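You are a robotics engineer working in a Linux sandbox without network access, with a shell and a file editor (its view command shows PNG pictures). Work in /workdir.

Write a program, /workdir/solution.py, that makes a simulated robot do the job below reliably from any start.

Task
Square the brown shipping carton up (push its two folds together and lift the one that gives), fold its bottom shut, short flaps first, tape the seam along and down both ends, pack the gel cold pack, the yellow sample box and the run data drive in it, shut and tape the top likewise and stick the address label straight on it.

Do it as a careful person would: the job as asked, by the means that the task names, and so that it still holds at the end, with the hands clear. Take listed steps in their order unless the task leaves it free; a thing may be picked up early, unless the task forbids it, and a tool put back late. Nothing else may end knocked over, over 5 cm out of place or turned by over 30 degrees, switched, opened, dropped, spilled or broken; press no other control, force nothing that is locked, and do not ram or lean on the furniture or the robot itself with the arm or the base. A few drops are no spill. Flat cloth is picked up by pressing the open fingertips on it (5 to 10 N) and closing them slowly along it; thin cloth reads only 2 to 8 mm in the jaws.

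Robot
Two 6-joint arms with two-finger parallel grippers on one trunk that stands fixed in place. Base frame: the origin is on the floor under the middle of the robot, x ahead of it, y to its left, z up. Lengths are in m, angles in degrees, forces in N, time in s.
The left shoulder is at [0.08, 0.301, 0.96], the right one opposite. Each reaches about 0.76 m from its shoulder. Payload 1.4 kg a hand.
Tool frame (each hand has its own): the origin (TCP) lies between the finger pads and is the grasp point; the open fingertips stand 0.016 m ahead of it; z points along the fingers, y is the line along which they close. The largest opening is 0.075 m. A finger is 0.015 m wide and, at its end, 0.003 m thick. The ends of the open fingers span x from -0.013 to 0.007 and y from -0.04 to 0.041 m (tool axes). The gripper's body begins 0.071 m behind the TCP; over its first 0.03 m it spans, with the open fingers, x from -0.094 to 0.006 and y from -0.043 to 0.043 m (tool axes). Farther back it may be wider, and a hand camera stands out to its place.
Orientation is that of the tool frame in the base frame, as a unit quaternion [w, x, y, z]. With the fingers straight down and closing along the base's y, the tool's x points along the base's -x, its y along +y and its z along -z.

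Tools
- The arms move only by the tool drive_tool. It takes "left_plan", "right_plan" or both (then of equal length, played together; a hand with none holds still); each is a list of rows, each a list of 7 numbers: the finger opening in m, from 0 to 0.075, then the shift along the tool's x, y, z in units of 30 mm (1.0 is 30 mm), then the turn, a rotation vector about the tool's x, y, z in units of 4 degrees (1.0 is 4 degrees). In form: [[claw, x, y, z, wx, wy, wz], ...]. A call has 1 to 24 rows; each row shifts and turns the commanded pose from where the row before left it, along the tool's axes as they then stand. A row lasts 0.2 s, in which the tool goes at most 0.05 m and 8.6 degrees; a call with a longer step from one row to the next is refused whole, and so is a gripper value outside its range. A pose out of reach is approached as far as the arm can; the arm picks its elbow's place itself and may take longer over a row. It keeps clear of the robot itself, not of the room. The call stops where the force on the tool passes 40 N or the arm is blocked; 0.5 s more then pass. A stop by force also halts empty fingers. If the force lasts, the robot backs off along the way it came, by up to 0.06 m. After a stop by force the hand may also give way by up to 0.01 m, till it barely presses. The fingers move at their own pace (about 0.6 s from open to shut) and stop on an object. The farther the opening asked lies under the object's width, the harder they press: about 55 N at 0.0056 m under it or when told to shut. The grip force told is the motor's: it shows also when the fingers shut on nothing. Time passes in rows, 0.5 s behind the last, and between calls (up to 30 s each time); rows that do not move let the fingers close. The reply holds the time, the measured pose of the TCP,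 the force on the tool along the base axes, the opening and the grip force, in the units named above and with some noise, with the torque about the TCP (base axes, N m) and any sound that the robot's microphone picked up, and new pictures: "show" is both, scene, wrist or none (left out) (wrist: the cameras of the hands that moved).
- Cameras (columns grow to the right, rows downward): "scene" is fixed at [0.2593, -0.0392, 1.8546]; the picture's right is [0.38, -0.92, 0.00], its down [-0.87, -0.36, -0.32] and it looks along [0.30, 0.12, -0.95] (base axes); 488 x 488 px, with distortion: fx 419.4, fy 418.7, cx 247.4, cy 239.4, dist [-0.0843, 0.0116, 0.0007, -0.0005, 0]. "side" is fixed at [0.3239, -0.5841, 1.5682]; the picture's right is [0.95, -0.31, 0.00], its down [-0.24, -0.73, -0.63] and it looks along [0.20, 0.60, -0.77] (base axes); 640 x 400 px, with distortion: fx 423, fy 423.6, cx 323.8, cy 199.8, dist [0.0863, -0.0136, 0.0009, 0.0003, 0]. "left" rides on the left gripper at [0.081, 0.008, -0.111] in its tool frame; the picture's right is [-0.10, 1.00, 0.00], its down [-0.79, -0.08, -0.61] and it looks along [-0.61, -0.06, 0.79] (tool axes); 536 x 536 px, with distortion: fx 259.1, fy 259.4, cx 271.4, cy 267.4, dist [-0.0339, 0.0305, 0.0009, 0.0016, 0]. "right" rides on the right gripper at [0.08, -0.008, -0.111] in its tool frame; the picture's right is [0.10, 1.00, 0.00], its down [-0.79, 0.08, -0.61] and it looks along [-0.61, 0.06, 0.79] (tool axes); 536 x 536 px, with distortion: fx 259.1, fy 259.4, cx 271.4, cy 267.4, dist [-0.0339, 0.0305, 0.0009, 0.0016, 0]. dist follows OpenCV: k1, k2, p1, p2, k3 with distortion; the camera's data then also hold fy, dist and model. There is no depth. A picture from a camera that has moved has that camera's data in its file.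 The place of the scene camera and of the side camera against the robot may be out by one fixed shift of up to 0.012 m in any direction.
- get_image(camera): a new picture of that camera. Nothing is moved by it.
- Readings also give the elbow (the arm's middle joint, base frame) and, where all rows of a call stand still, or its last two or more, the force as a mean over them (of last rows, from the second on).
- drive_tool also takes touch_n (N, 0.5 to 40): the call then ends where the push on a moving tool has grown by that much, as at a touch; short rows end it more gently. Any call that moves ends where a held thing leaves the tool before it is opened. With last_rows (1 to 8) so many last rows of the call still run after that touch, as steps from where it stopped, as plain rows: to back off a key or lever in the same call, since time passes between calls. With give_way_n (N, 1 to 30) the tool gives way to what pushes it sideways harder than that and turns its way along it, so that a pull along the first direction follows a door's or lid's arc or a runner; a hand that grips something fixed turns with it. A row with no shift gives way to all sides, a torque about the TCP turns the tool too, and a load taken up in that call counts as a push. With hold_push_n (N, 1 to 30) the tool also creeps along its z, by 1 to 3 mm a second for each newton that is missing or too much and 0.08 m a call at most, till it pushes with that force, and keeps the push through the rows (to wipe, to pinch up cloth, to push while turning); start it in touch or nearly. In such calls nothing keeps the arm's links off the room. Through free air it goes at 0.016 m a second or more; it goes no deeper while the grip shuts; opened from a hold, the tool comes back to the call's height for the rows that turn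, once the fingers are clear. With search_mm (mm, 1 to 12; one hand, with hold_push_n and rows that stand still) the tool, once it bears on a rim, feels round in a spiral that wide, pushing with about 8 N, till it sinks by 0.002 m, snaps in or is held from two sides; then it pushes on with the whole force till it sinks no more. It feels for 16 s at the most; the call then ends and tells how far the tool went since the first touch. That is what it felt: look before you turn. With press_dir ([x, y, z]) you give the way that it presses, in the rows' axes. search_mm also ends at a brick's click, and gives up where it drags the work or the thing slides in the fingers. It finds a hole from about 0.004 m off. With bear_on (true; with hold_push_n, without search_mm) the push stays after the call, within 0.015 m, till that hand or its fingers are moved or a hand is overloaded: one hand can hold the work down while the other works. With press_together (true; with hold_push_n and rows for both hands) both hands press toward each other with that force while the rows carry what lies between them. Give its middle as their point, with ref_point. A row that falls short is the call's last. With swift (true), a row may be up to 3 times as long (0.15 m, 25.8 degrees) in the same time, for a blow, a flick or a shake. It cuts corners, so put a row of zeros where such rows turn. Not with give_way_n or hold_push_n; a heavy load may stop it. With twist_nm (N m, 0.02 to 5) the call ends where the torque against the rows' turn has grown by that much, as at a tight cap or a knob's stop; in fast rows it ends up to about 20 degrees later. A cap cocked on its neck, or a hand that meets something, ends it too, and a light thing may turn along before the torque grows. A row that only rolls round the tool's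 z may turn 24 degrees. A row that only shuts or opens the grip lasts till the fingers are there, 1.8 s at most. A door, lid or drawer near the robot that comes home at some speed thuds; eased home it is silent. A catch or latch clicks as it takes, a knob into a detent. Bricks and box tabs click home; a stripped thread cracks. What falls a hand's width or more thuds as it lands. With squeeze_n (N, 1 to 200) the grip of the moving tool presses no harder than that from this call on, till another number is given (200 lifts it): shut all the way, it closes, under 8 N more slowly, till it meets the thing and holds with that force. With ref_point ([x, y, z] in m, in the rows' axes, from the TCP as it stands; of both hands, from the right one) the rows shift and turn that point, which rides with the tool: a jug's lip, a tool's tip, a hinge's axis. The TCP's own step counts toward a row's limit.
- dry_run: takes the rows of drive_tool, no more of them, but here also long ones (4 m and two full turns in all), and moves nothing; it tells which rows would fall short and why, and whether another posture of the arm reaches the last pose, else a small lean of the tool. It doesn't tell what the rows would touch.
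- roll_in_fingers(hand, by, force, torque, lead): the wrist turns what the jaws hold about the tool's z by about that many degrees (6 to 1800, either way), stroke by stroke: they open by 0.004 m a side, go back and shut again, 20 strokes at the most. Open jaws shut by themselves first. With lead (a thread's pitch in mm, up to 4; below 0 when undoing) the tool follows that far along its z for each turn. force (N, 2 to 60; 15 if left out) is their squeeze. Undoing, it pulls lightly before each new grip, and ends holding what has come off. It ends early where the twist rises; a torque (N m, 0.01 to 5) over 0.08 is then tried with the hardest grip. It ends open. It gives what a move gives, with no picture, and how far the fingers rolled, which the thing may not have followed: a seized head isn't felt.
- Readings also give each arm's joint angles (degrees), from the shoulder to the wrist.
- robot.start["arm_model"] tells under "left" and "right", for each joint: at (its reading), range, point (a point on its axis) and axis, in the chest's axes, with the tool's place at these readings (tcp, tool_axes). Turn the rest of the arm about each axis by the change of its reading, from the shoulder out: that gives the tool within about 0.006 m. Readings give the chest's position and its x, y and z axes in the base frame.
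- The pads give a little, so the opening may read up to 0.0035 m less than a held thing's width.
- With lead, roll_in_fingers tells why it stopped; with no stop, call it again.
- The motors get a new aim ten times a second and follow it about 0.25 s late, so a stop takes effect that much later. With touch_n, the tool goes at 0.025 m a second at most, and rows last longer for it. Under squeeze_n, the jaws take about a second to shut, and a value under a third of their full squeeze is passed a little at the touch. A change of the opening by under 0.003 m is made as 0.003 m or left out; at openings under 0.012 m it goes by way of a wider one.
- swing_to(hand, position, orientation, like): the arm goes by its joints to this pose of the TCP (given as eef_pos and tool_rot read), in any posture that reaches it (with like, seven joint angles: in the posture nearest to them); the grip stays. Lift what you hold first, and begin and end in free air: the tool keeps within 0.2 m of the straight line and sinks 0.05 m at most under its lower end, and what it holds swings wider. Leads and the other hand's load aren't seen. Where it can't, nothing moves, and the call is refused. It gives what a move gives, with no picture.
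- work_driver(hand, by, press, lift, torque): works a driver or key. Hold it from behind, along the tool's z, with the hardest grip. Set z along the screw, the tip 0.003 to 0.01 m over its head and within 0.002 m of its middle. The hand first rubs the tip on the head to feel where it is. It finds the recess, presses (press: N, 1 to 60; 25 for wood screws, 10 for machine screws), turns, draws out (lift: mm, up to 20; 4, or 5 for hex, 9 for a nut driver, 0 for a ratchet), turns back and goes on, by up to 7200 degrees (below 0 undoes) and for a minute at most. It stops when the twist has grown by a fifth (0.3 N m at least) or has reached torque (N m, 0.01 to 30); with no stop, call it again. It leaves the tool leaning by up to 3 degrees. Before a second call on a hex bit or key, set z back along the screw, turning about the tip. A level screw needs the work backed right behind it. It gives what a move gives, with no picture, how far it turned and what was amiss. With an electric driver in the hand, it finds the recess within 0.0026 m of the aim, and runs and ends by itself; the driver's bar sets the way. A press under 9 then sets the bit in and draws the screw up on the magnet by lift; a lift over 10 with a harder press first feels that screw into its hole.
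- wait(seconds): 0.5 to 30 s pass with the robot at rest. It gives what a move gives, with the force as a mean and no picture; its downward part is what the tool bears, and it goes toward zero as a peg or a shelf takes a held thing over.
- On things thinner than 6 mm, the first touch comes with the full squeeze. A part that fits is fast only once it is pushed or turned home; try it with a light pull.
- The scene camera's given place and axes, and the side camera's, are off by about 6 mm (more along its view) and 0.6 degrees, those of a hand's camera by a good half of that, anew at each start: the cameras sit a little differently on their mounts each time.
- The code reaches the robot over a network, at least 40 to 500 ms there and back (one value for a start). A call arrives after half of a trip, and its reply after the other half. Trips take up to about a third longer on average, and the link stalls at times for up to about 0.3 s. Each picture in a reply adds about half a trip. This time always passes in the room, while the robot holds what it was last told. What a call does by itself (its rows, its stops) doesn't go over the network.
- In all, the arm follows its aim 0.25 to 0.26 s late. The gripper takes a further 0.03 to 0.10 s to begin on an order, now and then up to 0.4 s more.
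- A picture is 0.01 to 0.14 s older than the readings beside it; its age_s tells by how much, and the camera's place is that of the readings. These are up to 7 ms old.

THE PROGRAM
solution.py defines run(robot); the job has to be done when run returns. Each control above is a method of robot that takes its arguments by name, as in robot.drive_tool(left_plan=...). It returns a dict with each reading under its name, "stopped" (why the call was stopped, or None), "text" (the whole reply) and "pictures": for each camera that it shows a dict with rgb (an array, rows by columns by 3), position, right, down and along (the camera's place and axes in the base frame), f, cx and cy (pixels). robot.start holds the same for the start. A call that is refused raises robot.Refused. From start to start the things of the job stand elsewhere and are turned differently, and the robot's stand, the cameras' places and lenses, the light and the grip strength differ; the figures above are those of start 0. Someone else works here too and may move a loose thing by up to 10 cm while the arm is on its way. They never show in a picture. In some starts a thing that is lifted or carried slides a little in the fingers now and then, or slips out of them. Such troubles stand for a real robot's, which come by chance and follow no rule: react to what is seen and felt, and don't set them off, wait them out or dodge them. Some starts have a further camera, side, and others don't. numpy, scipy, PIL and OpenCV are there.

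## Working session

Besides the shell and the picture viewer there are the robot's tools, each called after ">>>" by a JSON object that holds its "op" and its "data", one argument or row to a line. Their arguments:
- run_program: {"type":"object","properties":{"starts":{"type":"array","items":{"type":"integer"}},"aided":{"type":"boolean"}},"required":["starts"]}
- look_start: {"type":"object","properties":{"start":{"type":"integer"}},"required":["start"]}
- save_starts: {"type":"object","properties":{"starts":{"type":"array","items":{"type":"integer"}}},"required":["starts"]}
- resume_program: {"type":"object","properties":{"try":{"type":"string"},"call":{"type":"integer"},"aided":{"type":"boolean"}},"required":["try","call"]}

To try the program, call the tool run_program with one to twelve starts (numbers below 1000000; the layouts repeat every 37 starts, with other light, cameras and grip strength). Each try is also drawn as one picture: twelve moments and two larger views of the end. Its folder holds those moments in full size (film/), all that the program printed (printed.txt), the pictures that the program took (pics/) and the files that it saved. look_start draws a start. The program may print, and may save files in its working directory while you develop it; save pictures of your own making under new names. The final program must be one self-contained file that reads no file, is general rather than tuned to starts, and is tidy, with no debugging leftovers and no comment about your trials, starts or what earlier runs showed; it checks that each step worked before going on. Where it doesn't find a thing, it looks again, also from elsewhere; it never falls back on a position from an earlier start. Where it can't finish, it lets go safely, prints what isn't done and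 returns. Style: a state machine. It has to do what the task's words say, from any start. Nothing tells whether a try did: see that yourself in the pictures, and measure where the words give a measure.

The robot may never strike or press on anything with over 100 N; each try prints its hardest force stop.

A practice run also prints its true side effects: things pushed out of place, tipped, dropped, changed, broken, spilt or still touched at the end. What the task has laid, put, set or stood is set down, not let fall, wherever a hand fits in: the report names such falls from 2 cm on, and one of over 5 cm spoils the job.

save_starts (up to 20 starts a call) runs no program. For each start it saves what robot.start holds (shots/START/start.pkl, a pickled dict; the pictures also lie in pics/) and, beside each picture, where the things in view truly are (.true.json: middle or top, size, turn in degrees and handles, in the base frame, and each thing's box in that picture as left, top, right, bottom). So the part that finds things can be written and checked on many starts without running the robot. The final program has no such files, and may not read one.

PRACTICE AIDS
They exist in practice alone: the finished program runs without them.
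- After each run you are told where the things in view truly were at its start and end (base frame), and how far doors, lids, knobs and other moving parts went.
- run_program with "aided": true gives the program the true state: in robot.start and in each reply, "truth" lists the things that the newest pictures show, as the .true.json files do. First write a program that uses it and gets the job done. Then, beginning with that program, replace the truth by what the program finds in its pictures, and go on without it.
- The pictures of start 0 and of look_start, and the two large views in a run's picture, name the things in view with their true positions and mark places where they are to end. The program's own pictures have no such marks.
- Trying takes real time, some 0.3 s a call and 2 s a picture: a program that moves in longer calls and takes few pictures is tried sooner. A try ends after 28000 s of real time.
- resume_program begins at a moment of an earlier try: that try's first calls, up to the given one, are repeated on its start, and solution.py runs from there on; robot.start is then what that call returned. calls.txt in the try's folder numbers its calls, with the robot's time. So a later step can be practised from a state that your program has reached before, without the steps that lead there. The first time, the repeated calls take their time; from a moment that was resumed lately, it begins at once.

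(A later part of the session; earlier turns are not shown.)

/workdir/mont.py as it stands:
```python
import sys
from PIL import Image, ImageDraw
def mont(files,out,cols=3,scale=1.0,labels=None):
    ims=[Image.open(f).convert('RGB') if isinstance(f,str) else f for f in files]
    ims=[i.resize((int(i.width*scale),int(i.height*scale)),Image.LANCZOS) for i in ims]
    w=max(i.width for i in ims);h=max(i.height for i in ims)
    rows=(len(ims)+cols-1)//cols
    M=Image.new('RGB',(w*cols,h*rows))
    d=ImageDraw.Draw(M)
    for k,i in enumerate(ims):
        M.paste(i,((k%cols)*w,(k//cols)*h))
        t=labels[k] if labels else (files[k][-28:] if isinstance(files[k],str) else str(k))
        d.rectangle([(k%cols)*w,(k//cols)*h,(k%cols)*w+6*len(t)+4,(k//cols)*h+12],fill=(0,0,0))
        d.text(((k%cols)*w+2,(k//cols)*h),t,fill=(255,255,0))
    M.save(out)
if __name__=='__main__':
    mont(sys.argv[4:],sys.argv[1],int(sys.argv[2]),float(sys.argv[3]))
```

```bash
cd /workdir && sed -n 385,425p runs/117_start287/calls.txt | tr '\n' ';'; R=runs/117_start287/pics; python3 mont.py v/a.png 4 0.75 $R/412_left.png $R/414_side.png $R/418_left.png $R/417_side.png $R/428_left.png $R/427_side.png $R/441_left.png $R/443_side.png $R/447_left.png $R/446_side.png $R/457_left.png $R/460_side.png; ls runs/117_start287/film; cat src/job.py
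```

```text
385 652.9 s drive_tool;386 655.0 s drive_tool;387 656.2 s wait;388 658.4 s drive_tool;389 664.0 s drive_tool;390 665.4 s drive_tool;391 665.7 s get_image;392 666.0 s get_image;393 666.4 s get_image;394 667.6 s drive_tool;395 668.5 s drive_tool;396 669.5 s drive_tool;397 671.8 s drive_tool;398 673.1 s drive_tool;399 674.1 s drive_tool;400 676.4 s drive_tool;401 677.4 s drive_tool;402 679.0 s drive_tool;403 682.1 s drive_tool;404 683.5 s drive_tool;405 687.5 s drive_tool;406 687.8 s get_image;407 688.2 s get_image;408 688.6 s get_image;409 691.3 s drive_tool;410 691.6 s get_image;411 692.0 s get_image;412 692.4 s get_image;413 693.8 s drive_tool;414 695.1 s drive_tool;415 696.1 s drive_tool;416 697.1 s drive_tool;417 702.5 s drive_tool;418 703.7 s wait;419 705.1 s drive_tool;420 706.9 s drive_tool;421 712.1 s drive_tool;422 712.3 s get_image;423 712.7 s get_image;424 713.1 s get_image;425 713.5 s get_image;00_0s.png
01_78s.png
02_129s.png
03_223s.png
04_334s.png
05_399s.png
06_520s.png
07_577s.png
08_666s.png
09_728s.png
10_740s.png
11_780s.png


class Job:
    """The state machine: each state does one step, checks it, and names the next state."""

    def __init__(self, robot):
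        self.bench = bench = Bench(robot)
        self.arms, self.mover, self.folder, self.gun = bench.arms, Mover(bench), Folder(bench), Gun(bench)
        self.squarer, self.taper, self.packer, self.labeller = Squarer(bench), Taper(bench, self.gun), Packer(bench), Labeller(bench)
        self.visits, self.broken_off, self.uncreased, self.setbacks = Counter(), None, SIDES, 0
        self.to_do = ["square the carton up", "shut and tape its bottom", *("pack the " + name for name in SIZES),
                      "shut and tape its top", "stick the label on", "put the tape gun back"]

    def tick_off(self, part):
        if part in self.to_do:
            self.to_do.remove(part)
            self.visits, self.setbacks = Counter(), 0

    def survey(self):
        self.bench.survey()
        return "square"

    def square(self):
        angle = self.bench.carton.angles[0]
        if angle < 30:
            self.squarer.make_room()
            self.squarer.open(min(1.3, 0.9 + 0.1 * self.visits["square"]))
        elif angle < 84:
            self.squarer.bend()
        else:
            self.tick_off("square the carton up")
            return "stand_up"
        return "square"

    def foldable(self, x):
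        """How well the open tube stands at a spot for its first folds."""
        return min(self.folder.plan(Inverted(x, (0,) * 4), SHORT, locking)[0] for locking in (True, False))

    def stand_up(self):
        lying = self.bench.carton
        goal, _ = self.mover.station(lambda x: min(self.foldable(x), self.mover.plan_tip(x)[0]), range(-10, 41, 5))
        self.mover.tip(goal)
        return "lock_walls" if self.bench.see_carton(Inverted(goal, (0,) * 4), lying).HEIGHT else "square"

    def lock_walls(self):
        """The short flaps are bent in between the long ones, where they keep the walls square."""
        self.mover.bring(self.foldable, range(-10, 41, 5))
        self.folder.fold(SHORT, vec(66, 66))
        return "lock_walls" if self.bench.carton.is_loose() else "short_flaps"

    def short_flaps(self):
        """The short flaps are bent far in, so that they spring back no higher than level."""
        box = self.bench.carton
        next_up = SIDES if box.LEGS else self.uncreased[-1:]
        if not box.LEGS and self.packer.jutting(next_up[0])[0] > self.free_jut():
            return "shift_goods"
        self.mover.bring(lambda x: self.folder.plan(box._replace(spot=x), SHORT)[0], range(-10, 41, 5))
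        reached = self.folder.fold(SHORT, vec(*(158 if side in next_up else 118 for side in SIDES)))
        lacks = np.maximum(151 - reached, np.minimum(82 - self.bench.carton.flaps(SHORT), 8))
        self.uncreased = [side for side, lack in zip(SIDES, lacks) if side in self.uncreased and lack > 3 * self.setbacks]
        self.setbacks += any(side in self.uncreased for side in next_up)
        return "short_flaps" if self.uncreased else "long_flaps"

    def free_jut(self):
        """How far the goods may reach from the middle toward a short flap that is to swing past it."""
        return 0.049 - 0.005 * self.setbacks

    def shift_goods(self):
        box, (_, name) = self.bench.carton, self.packer.jutting(self.uncreased[-1])
        self.mover.bring(lambda x: min(1.5 * self.packer.plan_shift(box._replace(spot=x), self.packer.tops[name])[0],
                                       self.folder.plan(box._replace(spot=x), SHORT)[0]), range(-10, 41, 5))
        self.packer.shift(self.uncreased[-1], self.free_jut())
        return "short_flaps"

    def long_flaps(self):
        box = self.bench.carton
        self.mover.bring(lambda x: min(self.taper.plan(box._replace(spot=x))[0], self.folder.plan(box._replace(spot=x), LONG)[0]),
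                         range(42, 82, 3), self.taper.limits)
        if self.bench.carton.flaps(LONG).min() > 36:
            return "take_gun"
        jammed = self.folder.fold(LONG, vec(90, 90)).min() < 60 and self.bench.carton.flaps(LONG).max() < 25
        self.uncreased, self.setbacks = SIDES, self.setbacks + jammed
        return "short_flaps" if jammed else "long_flaps"

    def take_gun(self):
        """A gun that can't be taken the other way round where it lies is first laid where it can."""
        if self.gun.park is None:
            self.gun.find_park()
        if self.gun.in_hand() or self.gun.ratings(self.bench.sight("tape gun", "right")[None], REVERSED).max() < 0:
            self.gun.lay(self.gun.park)
            return "take_gun"
        self.gun.take(REVERSED)
        return "tape"

    def tape(self):
        if not self.gun.in_hand():
            return "take_gun"
        self.gun.measure()
        if self.gun.droop() > Gun.MOST_DROOP or self.taper.plan(self.bench.carton)[0] < -0.05 * self.visits["tape"]:
            self.gun.lay(self.gun.park)
            return "long_flaps"
        self.taper.tape()
        return "park_gun"

    def park_gun(self):
        self.gun.lay(self.gun.park)
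        box = self.bench.see_carton()
        if box.flaps(LONG).min() < 70 or not self.taper.holds():
            return "long_flaps"
        self.tick_off("shut and tape its " + ("bottom" if box.LEGS else "top"))
        return "turn_over" if box.LEGS else "take_label"

    def handy(self, x):
        """How well the open carton stands at a spot for being packed and for its first folds."""
        box = Upright(x, (0,) * 4)
        return min(self.packer.rating(box), self.folder.plan(box, SHORT)[0])

    def turn_over(self):
        """Lifted between two fingertips near its open end, the carton swings upright by its own weight."""
        box, grips = self.bench.carton, both(lambda side: on_wall(SHORT[side], -0.033, -SIGN[side] * 0.007))
        lift, land = TABLE + vec(0.1825, Upright.HEIGHT + 0.033) - apply(box.frame, grips["left"][0])[2]
        self.mover.bring(lambda x: self.mover.plan(grips, x, lift, land, box._replace(spot=x))[0], range(10, 46, 5))
        goal, _ = self.mover.station(lambda x: min(0.55 + 0.3 * self.handy(x), self.mover.plan(grips, x, lift, land)[0]),
                                     range(-10, 66, 5))
        self.mover.convey(grips, goal, 6.5, lift, land)
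        self.bench.note_carton(Upright(goal, (0,) * 4))
        return "turn_over" if self.bench.see_way_up().LEGS else "pack"

    def pack(self):
        for name in self.packer.contents():
            self.tick_off("pack the " + name)
        if len(self.packer.packed) == len(SIZES):
            self.packer.see_tops()
            return "short_flaps"
        if "left" in self.bench.held:
            self.packer.place()
        else:
            self.mover.bring(self.handy, range(-10, 41, 5))
            self.bench.stand_aside("right")
            self.packer.fetch()
        return "pack"

    def take_label(self):
        box, pinch = self.bench.carton, self.labeller.plan_draw()[1]
        self.mover.bring(lambda x: self.labeller.plan(box._replace(spot=x), pinch)[0], range(10, 82, 5))
        self.labeller.draw()
        return "lay_label"

    def lay_label(self):
        if self.labeller.lay(1.2 ** (self.visits["lay_label"] - 1)):
            return "stick_label"
        return "lay_label" if "right" in self.bench.held else "take_label"

    def stick_label(self):
        self.labeller.stick()
        if self.labeller.on_carton() is None:
            self.labeller.hold(self.labeller.pinch)
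            return "lay_label"
        self.tick_off("stick the label on")
        return "tidy"

    def tidy(self):
        self.bench.stand_aside("left")
        if not self.gun.put_back():
            return "tidy"
        self.tick_off("put the tape gun back")
        self.bench.stand_aside("right")
        return "done"

    def recover(self):
        self.bench.withdraw()
        if self.bench.carton is not None:
            self.bench.see_carton()
        return self.broken_off

    def step(self, state):
        self.visits[state] += 1
        if self.visits[state] > 12:
            raise GiveUp("the step %s didn't succeed" % state)
        try:
            return getattr(self, state)()
        except Again as reason:
            log('!! again', str(reason)); DEV['again'] -= 1 #D
            if DEV['again'] < 0: raise #D
            if state != "recover":
                self.broken_off = state
            return "recover"

    def give_up(self):
        """Set down whatever is held and leave with open hands, as far as each of these can still be done."""
        for act in (self.bench.withdraw, self.packer.put_back, self.tidy, *(lambda side=side: self.bench.let_go(side, 0.075) for side in SIDES)):
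            try:
                act()
            except (GiveUp, Again, self.arms.robot.Refused) as reason:
                print("While letting go:", reason)


def run(robot):
    job, state = Job(robot), "survey"
    try:
        while state != "done":
            state = job.step(state)
        print("The carton is packed, taped and labelled.")
    except (GiveUp, robot.Refused) as reason:
        job.give_up()
        print("Stopped because %s. Not done: %s." % (reason, ", ".join(job.to_do) or "nothing"))
```

View /workdir/v/a.png

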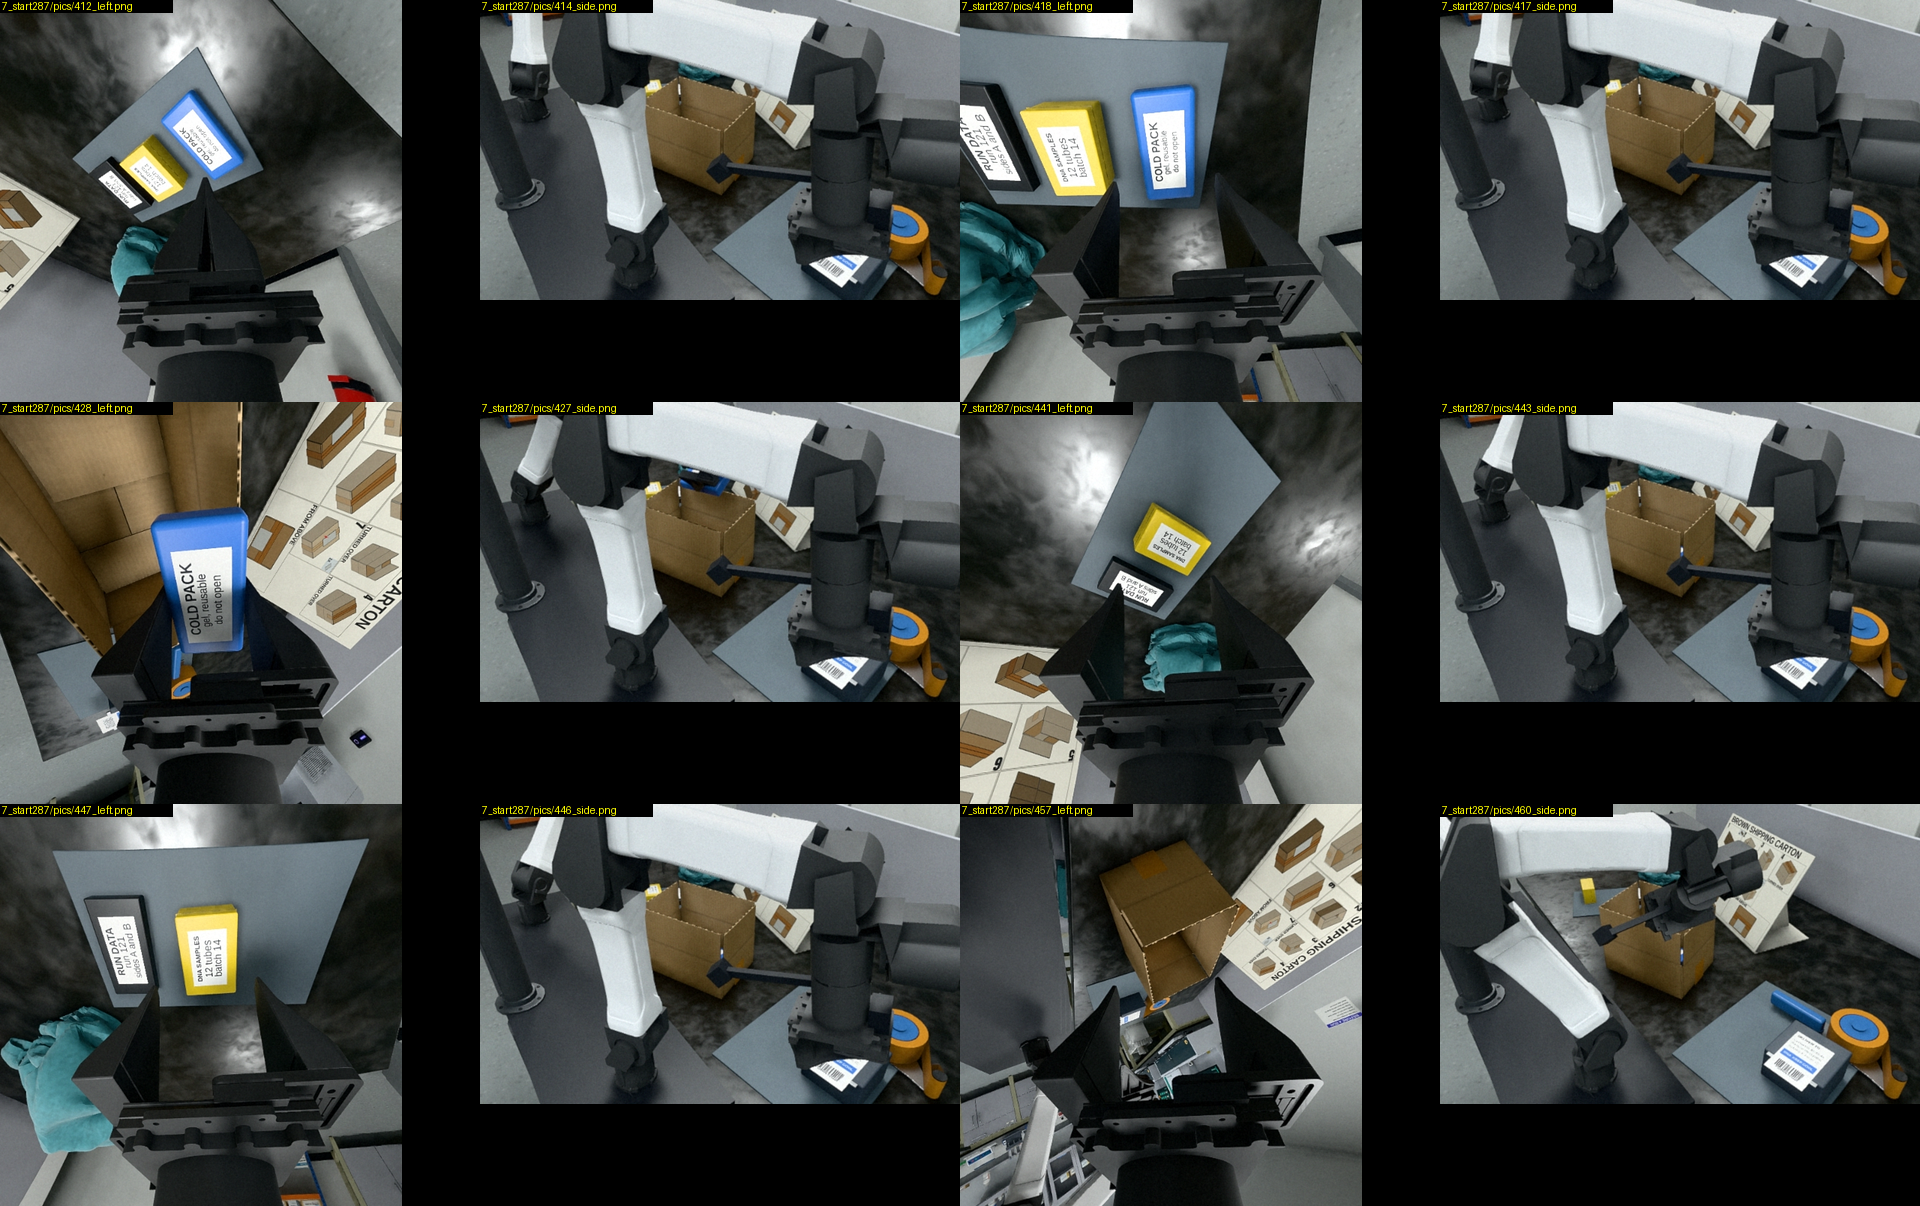

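```bash
cd /workdir && cat src/see.py src/cam.py src/eyes.py lib.py
```

```text
def on_table(x):
    return pose((x[0], x[1], TABLE), rz(x[2]))


def frames(spots):
    return poses(spots * (1, 1, 0) + TABLE * UP, spins(2, spots[:, 2]))


def spot(T):
    return vec(T[0, 3], T[1, 3], heading(T[:3, 0]))


def showing(views, colour, points):
    """For each point, how much of a colour the pictures show there, and how many of them show the point."""
    total = count = 0
    for view in views:
        uv, seen = view.project(points)
        total, count = total + seen * view.like(colour)[view.index(uv)], count + seen
    return (total + 0.1) / (count + 0.3), count


def changed(before, after, colour, polygons):
    """Whether a colour has come or gone within these polygons between two looks of the fixed cameras."""
    old, new = np.hstack([np.array([a.like(colour), b.like(colour)])[:, a.cover(polygons) & a.clear & b.clear]
                          for a, b in zip(before, after)])
    return (np.abs(new - old) > 0.6).sum() > 0.05 * np.maximum(old, new).sum() + 5


def search(views, marks, centre, span, grain):
    """The spot on the table within a span round a centre where a thing's marks best meet their colours."""
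    random, grain = np.random.default_rng(0), vec(grain[0], *grain)
    X = centre + span * random.uniform(-1, 1, (int(np.prod(2 * np.asarray(span) / grain + 1)) + 100, 3))
    for shrink in (0.7, 0.5, 0.3, 0.15, 0.07, 0):
        R, places = spins(2, X[:, 2]).transpose(0, 2, 1), X[:, None] * (1, 1, 0) + TABLE * UP
        shares = [showing(views, colour, points @ R + places)[0].mean(1) for colour, points in marks]
        score = np.exp(np.log(shares).mean(0))
        best = X[np.argsort(-score)[:30]]
        X = np.vstack([best, np.repeat(best, 12, 0) + random.normal(0, shrink, (360, 3)) * np.minimum(grain, span)])
    return best[0], score.max()


def outline(polygons, count=8):
    """Samples along the sides of polygons: for each the point, one a little along and one a little inside."""
    sides = (np.roll(polygons, -1, 1) - polygons)[:, :, None]
    count = max(1, 4 * count // polygons.shape[1])
    p = polygons[:, :, None] + sides * ((np.arange(count) + 0.5) / count)[:, None]
    return np.stack([p, p + 0.01 * sides, p + 0.01 * (polygons.mean(1)[:, None, None] - p)], 3).reshape(-1, 3, 3)


def find_edges(view, T, colour, polygons, reach):
    """Where a colour ends near the silhouette of polygons: which samples, their pixels, normals and weights."""
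    uv, seen = view.project(outline(polygons), T)
    normal = (uv[:, 1] - uv[:, 0])[:, ::-1] * (1, -1)
    normal *= -np.sign(((uv[:, 2] - uv[:, 0]) * normal).sum(1, keepdims=True))
    normal /= np.linalg.norm(normal, axis=1, keepdims=True) + 1e-9
    which = np.flatnonzero(seen[:, 0] & ~view.cover(polygons, T)[view.index(uv[:, 0] + 2.2 * normal)])
    uv, normal, t = uv[which, 0], normal[which], np.arange(-reach - 3, reach + 4)
    if not len(which):
        return which, uv, normal, np.zeros(0)
    grid = (uv[:, None] + normal[:, None] * t[:, None]).astype(np.float32)
    strip = cv2.remap(view.rgb, grid[..., 0], grid[..., 1], cv2.INTER_LINEAR, borderMode=cv2.BORDER_REPLICATE)
    like, slope = likeness(strip, colour), np.linalg.norm(np.gradient(strip.astype(float), axis=1), axis=2)
    contrast = np.maximum((like[:, :-6] + like[:, 1:-5]) / 2 - np.minimum(like[:, 5:-1], like[:, 6:]), 0)
    score = contrast * slope[:, 3:-3] * np.exp(-0.7 * (t[3:-3] / reach) ** 2) * view.clear[view.index(grid[:, 6:])]
    rows, best = np.arange(len(uv)), score.argmax(1)
    before, peak, after = (slope[rows, best + k] for k in (2, 3, 4))
    shift = best - reach + np.clip((after - before) / (2 * np.maximum(2 * peak - before - after, 1e-3)), -1, 1)
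    weight = (contrast[rows, best] > 0.25) * np.clip(score[rows, best] / 8 - 0.2, 0, 1)
    return which, uv + normal * shift[:, None], normal, weight


def fit_edges(scene, x, spread, reaches):
    """Bend unknowns, each within about its spread, till silhouettes lie on the pictures' edges.

    scene(x) lists (view, its pose, colour, polygons). Gives the unknowns, the doubt left in each, and the share of
    the visible silhouettes that lies on an edge.
    """
    middle, spread = np.array(x, float), np.asarray(spread, float)
    x = middle.copy()

    def misses(x):
        return np.concatenate([((view.project(outline(polygons)[which, 0], T)[0] - pixels) * normal).sum(1)
                               for (view, T, _, polygons), (which, pixels, normal, _) in zip(scene(x), found)])

    for reach in reaches:
        found = [find_edges(*entry, reach) for entry in scene(x)]
        weight, miss = np.concatenate([edges[3] for edges in found]), misses(x)
        J = np.column_stack([misses(x + d) - miss for d in np.diag(spread * 1e-3)]) * 1e3
        step, scale = np.zeros(len(x)), max(1.0, reach / 5)
        for _ in range(6):
            w = weight / (scale ** 2 + (miss + J @ step) ** 2) / 3
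            step = np.linalg.solve(J.T * w @ J + np.eye(len(x)), (middle - x) / spread - J.T * w @ miss)
        x, miss = x + step * spread, miss + J @ step
    doubt = np.sqrt(np.diag(np.linalg.inv(J.T * w @ J + np.eye(len(x))))) * spread
    return x, doubt, ((weight > 0) & (np.abs(miss) < 2.5)).sum() / max(len(miss), 1)


def find(views, thing, centre, span):
    """The frame on the table of a thing that lies within a span round a spot, or None."""
    x, score = search(views, thing.marks, centre, span, thing.grain)
    x, doubt, share = fit_edges(lambda x: [(view, view.T, colour, apply(on_table(x), polygons))
                                           for view in views for colour, polygons in thing.parts],
                                x, (0.01, 0.01, 6), (9, 8, 5, 4, 3))
    find.last = x, score, doubt, share #D
    return on_table(x) if score > thing.least and share > 0.3 else None


def find_brink(views):
    """The frame of the table's front edge: the line on its top that shows as an edge in all the pictures."""
    X = np.array([(x, 0, yaw) for x in np.arange(0.14, 0.44, 0.004) for yaw in np.arange(-12, 12.1, 0.75)])
    pairs = np.array([[(x, y, 0) for y in np.arange(-0.5, 0.5, 0.025)] for x in (-0.006, 0.006)])
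    points = np.array([apply(on_table(x), pairs) for x in X])
    total, count = 0, 100
    for view in views:
        uv, seen = view.project(points)
        grey = np.log(cv2.GaussianBlur(view.rgb.mean(2), (0, 0), 1) + 15)[view.index(uv)]
        seen = (seen & (view.like("card")[view.index(uv)] < 0.3)).all(1)
        total, count = total + (seen * np.minimum(np.abs(grey[:, 0] - grey[:, 1]), 0.4)).sum(1), count + seen.sum(1)
    find_brink.last = (total / count).max(), np.median(total / count) #D
    return on_table(X[np.argmax(total / count)])


# Each colour as ramps over hue, saturation and value: none, full from, full to, none.
ANY_HUE = (-2, -1, 361, 362)
COLOURS = {
    "card": ((19, 25, 44, 50), (0.19, 0.28, 2, 3), (0.08, 0.18, 2, 3)),
    "lit card": ((21, 27, 45, 52), (0.17, 0.26, 0.56, 0.66), (0.35, 0.62, 2, 3)),
    "orange": ((17, 24, 42, 48), (0.42, 0.6, 2, 3), (0.15, 0.3, 2, 3)),
    "yellow": ((37, 44, 64, 72), (0.18, 0.42, 2, 3), (0.15, 0.3, 2, 3)),
    "blue": ((192, 203, 228, 240), (0.22, 0.42, 2, 3), (0.1, 0.2, 2, 3)),
    "shiny blue": ((192, 203, 232, 245), (0.06, 0.14, 2, 3), (0.1, 0.2, 2, 3)),
    "white": (ANY_HUE, (-1, 0, 0.18, 0.3), (0.45, 0.8, 2, 3)),
    "paper": (ANY_HUE, (-1, 0, 0.22, 0.32), (0.3, 0.6, 2, 3)),
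    "grey": (ANY_HUE, (-1, 0, 0.24, 0.34), (0.14, 0.28, 0.74, 0.9)),
    "dark": (ANY_HUE, (-1, 0, 0.25, 0.4), (-1, 0, 0.25, 0.8)),
    "plain": (ANY_HUE, (-1, 0, 0.2, 0.3), (-1, 0, 2, 3)),
}


def likeness(rgb, colour):
    """How much each pixel looks like a named colour, from 0 to 1."""
    hue, saturation, value = cv2.split(cv2.cvtColor(rgb.astype(np.float32) / 255, cv2.COLOR_RGB2HSV))
    channels = hue, saturation * 1.5 * value / (value + 0.47), value
    return np.prod([np.interp(c, ramp, (0, 1, 1, 0)) for c, ramp in zip(channels, COLOURS[colour])], 0)


class Camera:
    """A picture with its lens and its place in the base frame."""

    def __init__(self, pic, name=None, joints=None):
        self.name, self.joints, self.rgb = name, joints, np.asarray(pic["rgb"])
        self.h, self.w = self.rgb.shape[:2]
        u, _, vt = np.linalg.svd(np.column_stack([pic["right"], pic["down"], pic["along"]]).astype(float))
        self.T = self.given = pose(np.asarray(pic["position"], float), u @ vt)
        self.K = np.array([[pic["f"], 0, pic["cx"]], [0, pic.get("fy", pic["f"]), pic["cy"]], [0, 0, 1.0]])
        self.dist = np.asarray(pic.get("dist", np.zeros(5)), float)
        self.clear = np.ones((self.h, self.w), bool)
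        self.maps = {}

    def place(self, mount, faults=None):
        """Where the camera truly is, by its seat on its mount and, on a hand, by the faults of the arm."""
        T = self.given @ nudge(mount)
        return fk(self.name, self.joints, faults) @ inv(fk(self.name, self.joints, AS_READ)) @ T if self.name in SIDES else T

    def hide(self, centres, radii):
        """Mark the pixels in which these balls stand."""
        rays = self.rays(np.stack(np.meshgrid(np.arange(1.5, self.w, 4), np.arange(1.5, self.h, 4)), -1))
        to = centres - self.T[:3, 3]
        square = (to * to).sum(1) - radii ** 2
        covered = (rays @ to[square > 0].T > np.sqrt(square[square > 0])).any(-1)
        self.clear &= cv2.resize(covered.astype(np.uint8), (self.w, self.h)) == 0

    def like(self, colour):
        if colour not in self.maps:
            self.maps[colour] = cv2.GaussianBlur(likeness(self.rgb, colour), (0, 0), 0.8)
        return self.maps[colour]

    def index(self, uv):
        return np.clip(uv[..., 1] + 0.5, 0, self.h - 1).astype(int), np.clip(uv[..., 0] + 0.5, 0, self.w - 1).astype(int)

    def project(self, points, T=None):
        """Pixels of base-frame points, and which of them the picture shows."""
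        p = apply(inv(self.T if T is None else T), points)
        z = np.maximum(p[..., 2], 1e-4)
        x, y = np.clip(p[..., 0] / z, -3, 3), np.clip(p[..., 1] / z, -3, 3)
        k1, k2, p1, p2, k3 = self.dist
        r2 = x * x + y * y
        gain = 1 + r2 * (k1 + r2 * (k2 + r2 * k3))
        u = self.K[0, 0] * (x * gain + 2 * p1 * x * y + p2 * (r2 + 2 * x * x)) + self.K[0, 2]
        v = self.K[1, 1] * (y * gain + p1 * (r2 + 2 * y * y) + 2 * p2 * x * y) + self.K[1, 2]
        widest = 1.5 * (self.w ** 2 + self.h ** 2) / (2 * self.K[0, 0]) ** 2
        inside = (p[..., 2] > 0.01) & (r2 < widest) & (u >= 0) & (v >= 0) & (u <= self.w - 1) & (v <= self.h - 1)
        uv = np.clip(np.stack([u, v], -1), -3000, 3000)
        return uv, inside & self.clear[self.index(uv)]

    def rays(self, pixels):
        pixels = np.asarray(pixels, float)
        n = cv2.undistortPoints(pixels.reshape(-1, 1, 2), self.K, self.dist).reshape(pixels.shape)
        d = np.insert(n, 2, 1, axis=-1) @ self.T[:3, :3].T
        return d / np.linalg.norm(d, axis=-1, keepdims=True)

    def cover(self, polygons, T=None):
        """Which pixels these convex polygons fill."""
        mask = np.zeros((self.h, self.w), np.uint8)
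        for corners in self.project(polygons, T)[0]:
            cv2.fillConvexPoly(mask, np.round(corners * 8).astype(np.int32), 1, shift=3)
        return mask > 0


def base_per_zero(side):
    """The arms read true with their fingers straight down, so errors of the joints' zeros come with one of the base."""
    places = [(vec(0.06, 0.3 * SIGN[side], z) + rz(a) @ vec(r, 0, 0), aim(a, 0))
              for a in (-40, 0, 40) for r in (0.25, 0.35, 0.45) for z in (0.78, 0.92)]
    Q = ik_rows(side, np.array([pose(p, R) for p, R in places]), AS_READ)[0]
    tips = np.array([arm_points(side, Q, 1e-4 * row)[4][:, :3, 3].ravel() for row in np.eye(13, 12)])
    J = (tips[:12] - tips[12]).T
    return -np.linalg.lstsq(J[:, :6], J[:, 6:], rcond=None)[0]


class Eyes:
    """Takes pictures, each with the true place of its camera and with the arms masked out."""

    def __init__(self, arms):
        self.arms, start = arms, arms.robot.start
        self.fixed = [name for name in start["pictures"] if name not in SIDES]
        self.mount = {name: np.zeros(6) for name in [*self.fixed, *SIDES]}

    def look(self, *names):
        arms, views = self.arms, []
        for name in names:
            joints = arms.joints(name) if name in SIDES else None
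            view = Camera(arms.call("get_image", camera=name)["pictures"][name], name, joints)
            view.T = view.place(self.mount[name])
            for side in SIDES:
                centres, radii = arms.balls(side)
                view.hide(centres[0], radii + (0.001 if side == name else 0.006))
            views.append(view)
        return views

    def overview(self):
        return self.look(*self.fixed)

    def viewpoints(self, side, point, distances, other):
        """Tool poses from which a hand's camera looks down on a point, and the ways in which it looks."""
        ways = ATTITUDES @ vec(-sin(19), 0, cos(19))
        R, ways = ATTITUDES[ways[:, 2] < -0.3], ways[ways[:, 2] < -0.3]
        T = poses(point - ways * np.resize(distances, len(R))[:, None] - R @ hand_balls(0)[-2, :3], R)
        good = rate(self.arms.room, side, [T], 0.075, others=[other], touch=()) > 0.95
        return T[good], ways[good]

    def lookout(self, side, point, distance, swerve, dip, other):
        """A tool pose that shows a point from the arm's own side, or from so many degrees round it."""
        wanted = rz(heading(point - vec(0.06, 0.3 * SIGN[side], 0)) + swerve) @ vec(cos(dip), 0, -sin(dip))
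        for share in (1, 0.85, 0.7):
            T, ways = self.viewpoints(side, point, share * distance, other)
            if len(T):
                return T[np.argmax(ways @ wanted - np.abs(ik_rows(side, T)[0][:, 5]) / 600)]
        return self.arms.at(side)

    def tour(self, side, point, count):
        """Pictures of a point from postures that differ as much as may be."""
        T, ways = self.viewpoints(side, point, np.linspace(0.32, 0.42, 7), self.arms.balls(other_side(side)))
        T = T[ways[:, 2] < -0.6]
        Q = ik_rows(side, np.concatenate([self.arms.at(side)[None], T]))[0] * vec(1.5, 1.5, 1, 1, 1, 0.6)
        chosen, views, last = [0], [], 0
        for _ in range(count):
            chosen.append(np.linalg.norm(Q[:, None] - Q[chosen], axis=2).min(1).argmax())
        for _ in range(count):
            chosen.remove(last)
            last = min(chosen, key=lambda i: np.abs(Q[i] - Q[last]).max())
            self.arms.go({side: T[last - 1]})
            views += self.look(side)
        return views

    def calibrate(self, views, carton):
        """Learn the faults of the arms and the seats of all cameras from pictures of the flat carton.
        Gives its frame, or None if the pictures don't agree."""
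        names, (colour, panels), coupling = list(self.mount), THINGS["flat carton"].parts[0], both(base_per_zero)
        spread = [0.015, 0.015, 1.5] + [0.002, 0.002, 0.002, 0.3, 0.3, 0.2, 0.5, 0.8, 0.6, 2.5, 1.5, 1.5] * 2
        for name in names:
            spread += [0.003, 0.003, 0.006, 0.35, 0.35, 0.35] if name in SIDES else [0.008, 0.008, 0.012, 0.5, 0.5, 0.5]

        def unpack(x):
            faults = {side: v + np.r_[coupling[side] @ v[6:], np.zeros(6)] for side, v in zip(SIDES, x[3:27].reshape(2, 12))}
            return faults, dict(zip(names, x[27:].reshape(-1, 6)))

        def scene(x):
            (faults, mount), polygons = unpack(x), apply(on_table(x), panels)
            return [(view, view.place(mount[view.name], faults.get(view.name)), colour, polygons) for view in views]

        x, _, share = fit_edges(scene, np.r_[spot(carton), np.zeros(len(spread) - 3)], spread, (45, 30, 16, 8, 4, 4))
        self.last = x, share; log('calibration', share, x[:3], *unpack(x)[0].values()) #D
        if share < 0.78:
            return None
        faults, self.mount = unpack(x)
        FAULTS.update(faults)
        for view in views:
            view.T = view.place(self.mount[view.name])
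        return on_table(x)
import os
def log(*a): pass
for f in open('/workdir/src/order').read().split(): exec(compile(open('/workdir/src/'+f).read(),f,'exec'))
import pickle,glob,json
np.set_printoptions(precision=3,suppress=True,linewidth=200)
def pk(run,i): return pickle.load(open(glob.glob(f'/workdir/runs/{run}*/p{int(i):03d}_*.pkl')[0],'rb'))
from tab import truth
def start(s): return pickle.load(open(f'/workdir/shots/{s}/start.pkl','rb'))
def grid_img(ims,cols,name='a'):
    h=max(i.shape[0] for i in ims); w=max(i.shape[1] for i in ims)
    ims=[cv2.copyMakeBorder(np.ascontiguousarray(i),0,h-i.shape[0]+1,0,w-i.shape[1]+1,0) for i in ims]
    while len(ims)%cols: ims.append(ims[0]*0)
    cv2.imwrite(f'/workdir/v/{name}.png',np.vstack([np.hstack(ims[i:i+cols]) for i in range(0,len(ims),cols)])[...,::-1])
def tag(im,t): im=np.ascontiguousarray(im); cv2.putText(im,str(t),(3,14),0,.5,(255,255,0),1); return im
def cam(run,i):
    d=pk(run,i); f=glob.glob(f'/workdir/runs/{run}*/p{int(i):03d}_*.png')[0]; d['rgb']=cv2.imread(f)[...,::-1].copy(); return Camera(d),d
def cuboid(T,size):
    P=apply(T,np.array([(x,y,z) for x in(-.5,.5) for y in(-.5,.5) for z in(-.5,.5)])*size)
    return [(P[i],P[j]) for i in range(8) for j in range(i) if bin(i^j).count('1')==1]
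def draw(im,c,segs,col=(255,0,0),k=1,T=None):
    for a,b in segs:
        uv,ok=c.project(np.linspace(a,b,8),T)
        for i in range(7):
            if ok[i] and ok[i+1]: cv2.line(im,tuple((((uv[i]+.5)*k-.5)*16).astype(int)),tuple((((uv[i+1]+.5)*k-.5)*16).astype(int)),col,1,cv2.LINE_AA,4)
    return im
def flat_frame(T):
    g=lambda n:T.get('brown shipping carton '+n,T.get(n))
    c=np.array(T['brown shipping carton']['centre']); w=g('back wall')
    yaw=heading(c-w['pivot'])-90 if w else T['brown shipping carton']['yaw']+90
    return pose(vec(*c[:2],0.74),rz(yaw))
def gun_frame(T):
    t=T['blue tape gun']; return pose(t['handles'][0], rz(heading(np.array(t['centre']) - t['handles'][0]) - 10.5))
def sample(c,P,image=None):
    uv,seen=c.project(P); uv=uv.astype(np.float32); return cv2.remap(c.rgb if image is None else image,uv[...,0],uv[...,1],cv2.INTER_LINEAR),seen
def start_views(s,names=('scene','side'),room=Room()):
    st=start(s); V=[]
    for n in names:
        c=Camera(st['pictures'][n],n)
        for k in SIDES:
            b=room.balls(k,ik(k,read_pose(st,k),AS_READ)[0],.075); c.hide(b[0][0],b[1]+.004)
        V.append(c)
    return V
def polys(im,c,P,col=(255,0,0),k=1,T=None): return draw(im,c,[(p[i-1],p[i]) for p in P for i in range(len(p))],col,k,T)
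def true_spot(T,n):
    if n=='flat carton': return spot(flat_frame(T)) if 'brown shipping carton' in T else None
    if n=='tape gun': return spot(gun_frame(T)) if 'blue tape gun' in T else None
    if n in T: return vec(*T[n]['centre'][:2],T[n]['yaw']+90*(n=='address label'))
def run_views(run,ids=None,room=Room()):
    V=[]
    for f in sorted(glob.glob(f'/workdir/runs/{run}/p[0-9]*.pkl') or glob.glob(f'/workdir/runs/{run}_*/p[0-9]*.pkl')):
        i=int(f.split('/')[-1][1:4]); n=f.split('_')[-1][:-4]
        if ids is not None and i not in ids: continue
        d=pickle.load(open(f,'rb')); d['rgb']=cv2.imread(f[:-3]+'png')[...,::-1].copy(); q=both(lambda k:ik(k,read_pose(d['r'],k),AS_READ)[0])
        c=Camera(d,n,q.get(n)); c.i=i; c.d=d
        if 'faults' in d: FAULTS.update(d['faults']); c.T=c.place(d['mount'][n]); room.load=d['load']
        for k in SIDES: b=room.balls(k,q[k],d['r'][k+'_grip_width']); c.hide(b[0][0],b[1]+(.001 if k==n else .006))
        V.append(c)
    return V
def bare_eyes(names=('scene','side')):
    e=Eyes.__new__(Eyes); e.fixed=list(names); e.mount={n:np.zeros(6) for n in (*names,*SIDES)}; FAULTS.update(both(lambda k:np.zeros(12))); return e
def tri(V,px):
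    A=np.zeros((3,3)); b=np.zeros(3)
    for v,p in zip(V,px): d=v.rays(vec(*p)); M=np.eye(3)-np.outer(d,d); A+=M; b+=M@v.T[:3,3]
    return np.linalg.solve(A,b)
def why(room,side,T,op=0,other=None,skip=(),touch=('carton','table')):
    q,m=ik(side,T); c,r=room.balls(side,q,op); N=['tip']*2+['fin']*2+['fb']*4+['body']*4+['motor','cam','brk']+['load']*len(room.load[side])+['m5','wrist','pitch','elbow','fore','fore','fore','up','up','up','sh']; o=[]
    for n in room.blocks:
        if n.startswith(skip): continue
        R=Room(); R.blocks={n:room.blocks[n]}; g=(R.distance(c[0])-r)[:-1]
        if n.startswith(touch): g[:4]=1
        o.append((round(float(g.min()),3),n,N[g.argmin()]))
    o.append((round(float(apart((c[:,:-10],r[:-10]),(c[:,-3:],r[-3:]+.02))[0]),3),'own'))
    if other is not None: o.append((round(float(apart(shy((c,r)),shy(other))[0]),3),'other'))
    return q.round(),round(m),sorted(o)[:2]
def job_at(run,n,pic=None):
    """Job restored from a snapshot, readings of a picture (else the told joints)"""
    class R: start=start(0)
    job=Job(R); d,f,_=pickle.load(open(sorted(glob.glob(f'/workdir/runs/{run}*/s{n:04d}_*.pk'),key=os.path.getmtime)[-1],'rb')); FAULTS.update(f)
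    P=dict(job=job,bench=job.bench,arms=job.arms,room=job.bench.room,eyes=job.bench.eyes,**{k:v for k,v in vars(job).items() if k in('gun','packer','labeller','taper')})
    for m,o in P.items():
        for k,v in d.get(m,{}).items(): setattr(o,k,globals()[v[1]](*v[2]) if isinstance(v,tuple) and len(v)==3 and isinstance(v[0],str) else v)
    a=job.arms; a.reply=pk(run,pic)['r'] if pic else {**a.reply,**{k+'_joint angles':np.insert(a.told[k],2,0) for k in SIDES},**{k+'_grip_width':a.claw[k] for k in SIDES}}
    return job
import re
def sees(run):
    """(last picture id, carton, share, truth text) of the last fit for each look"""
    o={}
    for l in open(glob.glob(f'/workdir/runs/{run}*/log.txt')[0]):
        m=re.match(r'SEE p(\d+) (\w+) (\[.*?\]) (\[.*?\]) ([\d.]+) \|(.*)',l)
        if m: o[int(m[1])]=(int(m[1]),globals()[m[2]](np.array(eval(m[3])),eval(m[4])),float(m[5]),m[6])
    return list(o.values())
def bare_views(run,ids,room=Room()):
    V=run_views(run,ids)
    for v in V:
        v.clear[:]=True; r=v.d['r']
        for k in SIDES: b=room.balls(k,ik(k,read_pose(r,k),AS_READ)[0],r[k+'_grip_width']); v.hide(b[0][0],b[1]+(.001 if k==v.name else .006))
    return V
def final_views(run,lo,hi,room=Room(),opening=.075):
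    """views of a final-build run; hand joints from the camera's pose, the other arm taken as aside"""
    V=[]; st=start(0)
    for f in sorted(glob.glob(f'/workdir/runs/{run}/pics/*.png')):
        i,n=f.split('/')[-1][:-4].split('_'); i=int(i)
        if not lo<=i<=hi: continue
        d=json.load(open(f[:-3]+'json')); d['rgb']=cv2.imread(f)[...,::-1].copy(); q=both(lambda k:ik(k,aside(k),AS_READ)[0])
        if n in SIDES: q[n]=ik(n,Camera(d).T@inv(inv(read_pose(st,n))@Camera(st['pictures'][n]).T),AS_READ)[0]
        c=Camera(d,n,q.get(n)); c.i=i
        for k in SIDES: b=room.balls(k,q[k],opening); c.hide(b[0][0],b[1]+(.001 if k==n else .006))
        V.append(c)
    return V
```

```bash
cd /workdir && R=runs/117_start287/pics; python3 mont.py v/a.png 3 0.9 $R/463_left.png $R/467_left.png $R/471_left.png $R/475_left.png $R/468_scene.png $R/469_side.png
```

```text
(no output)
```

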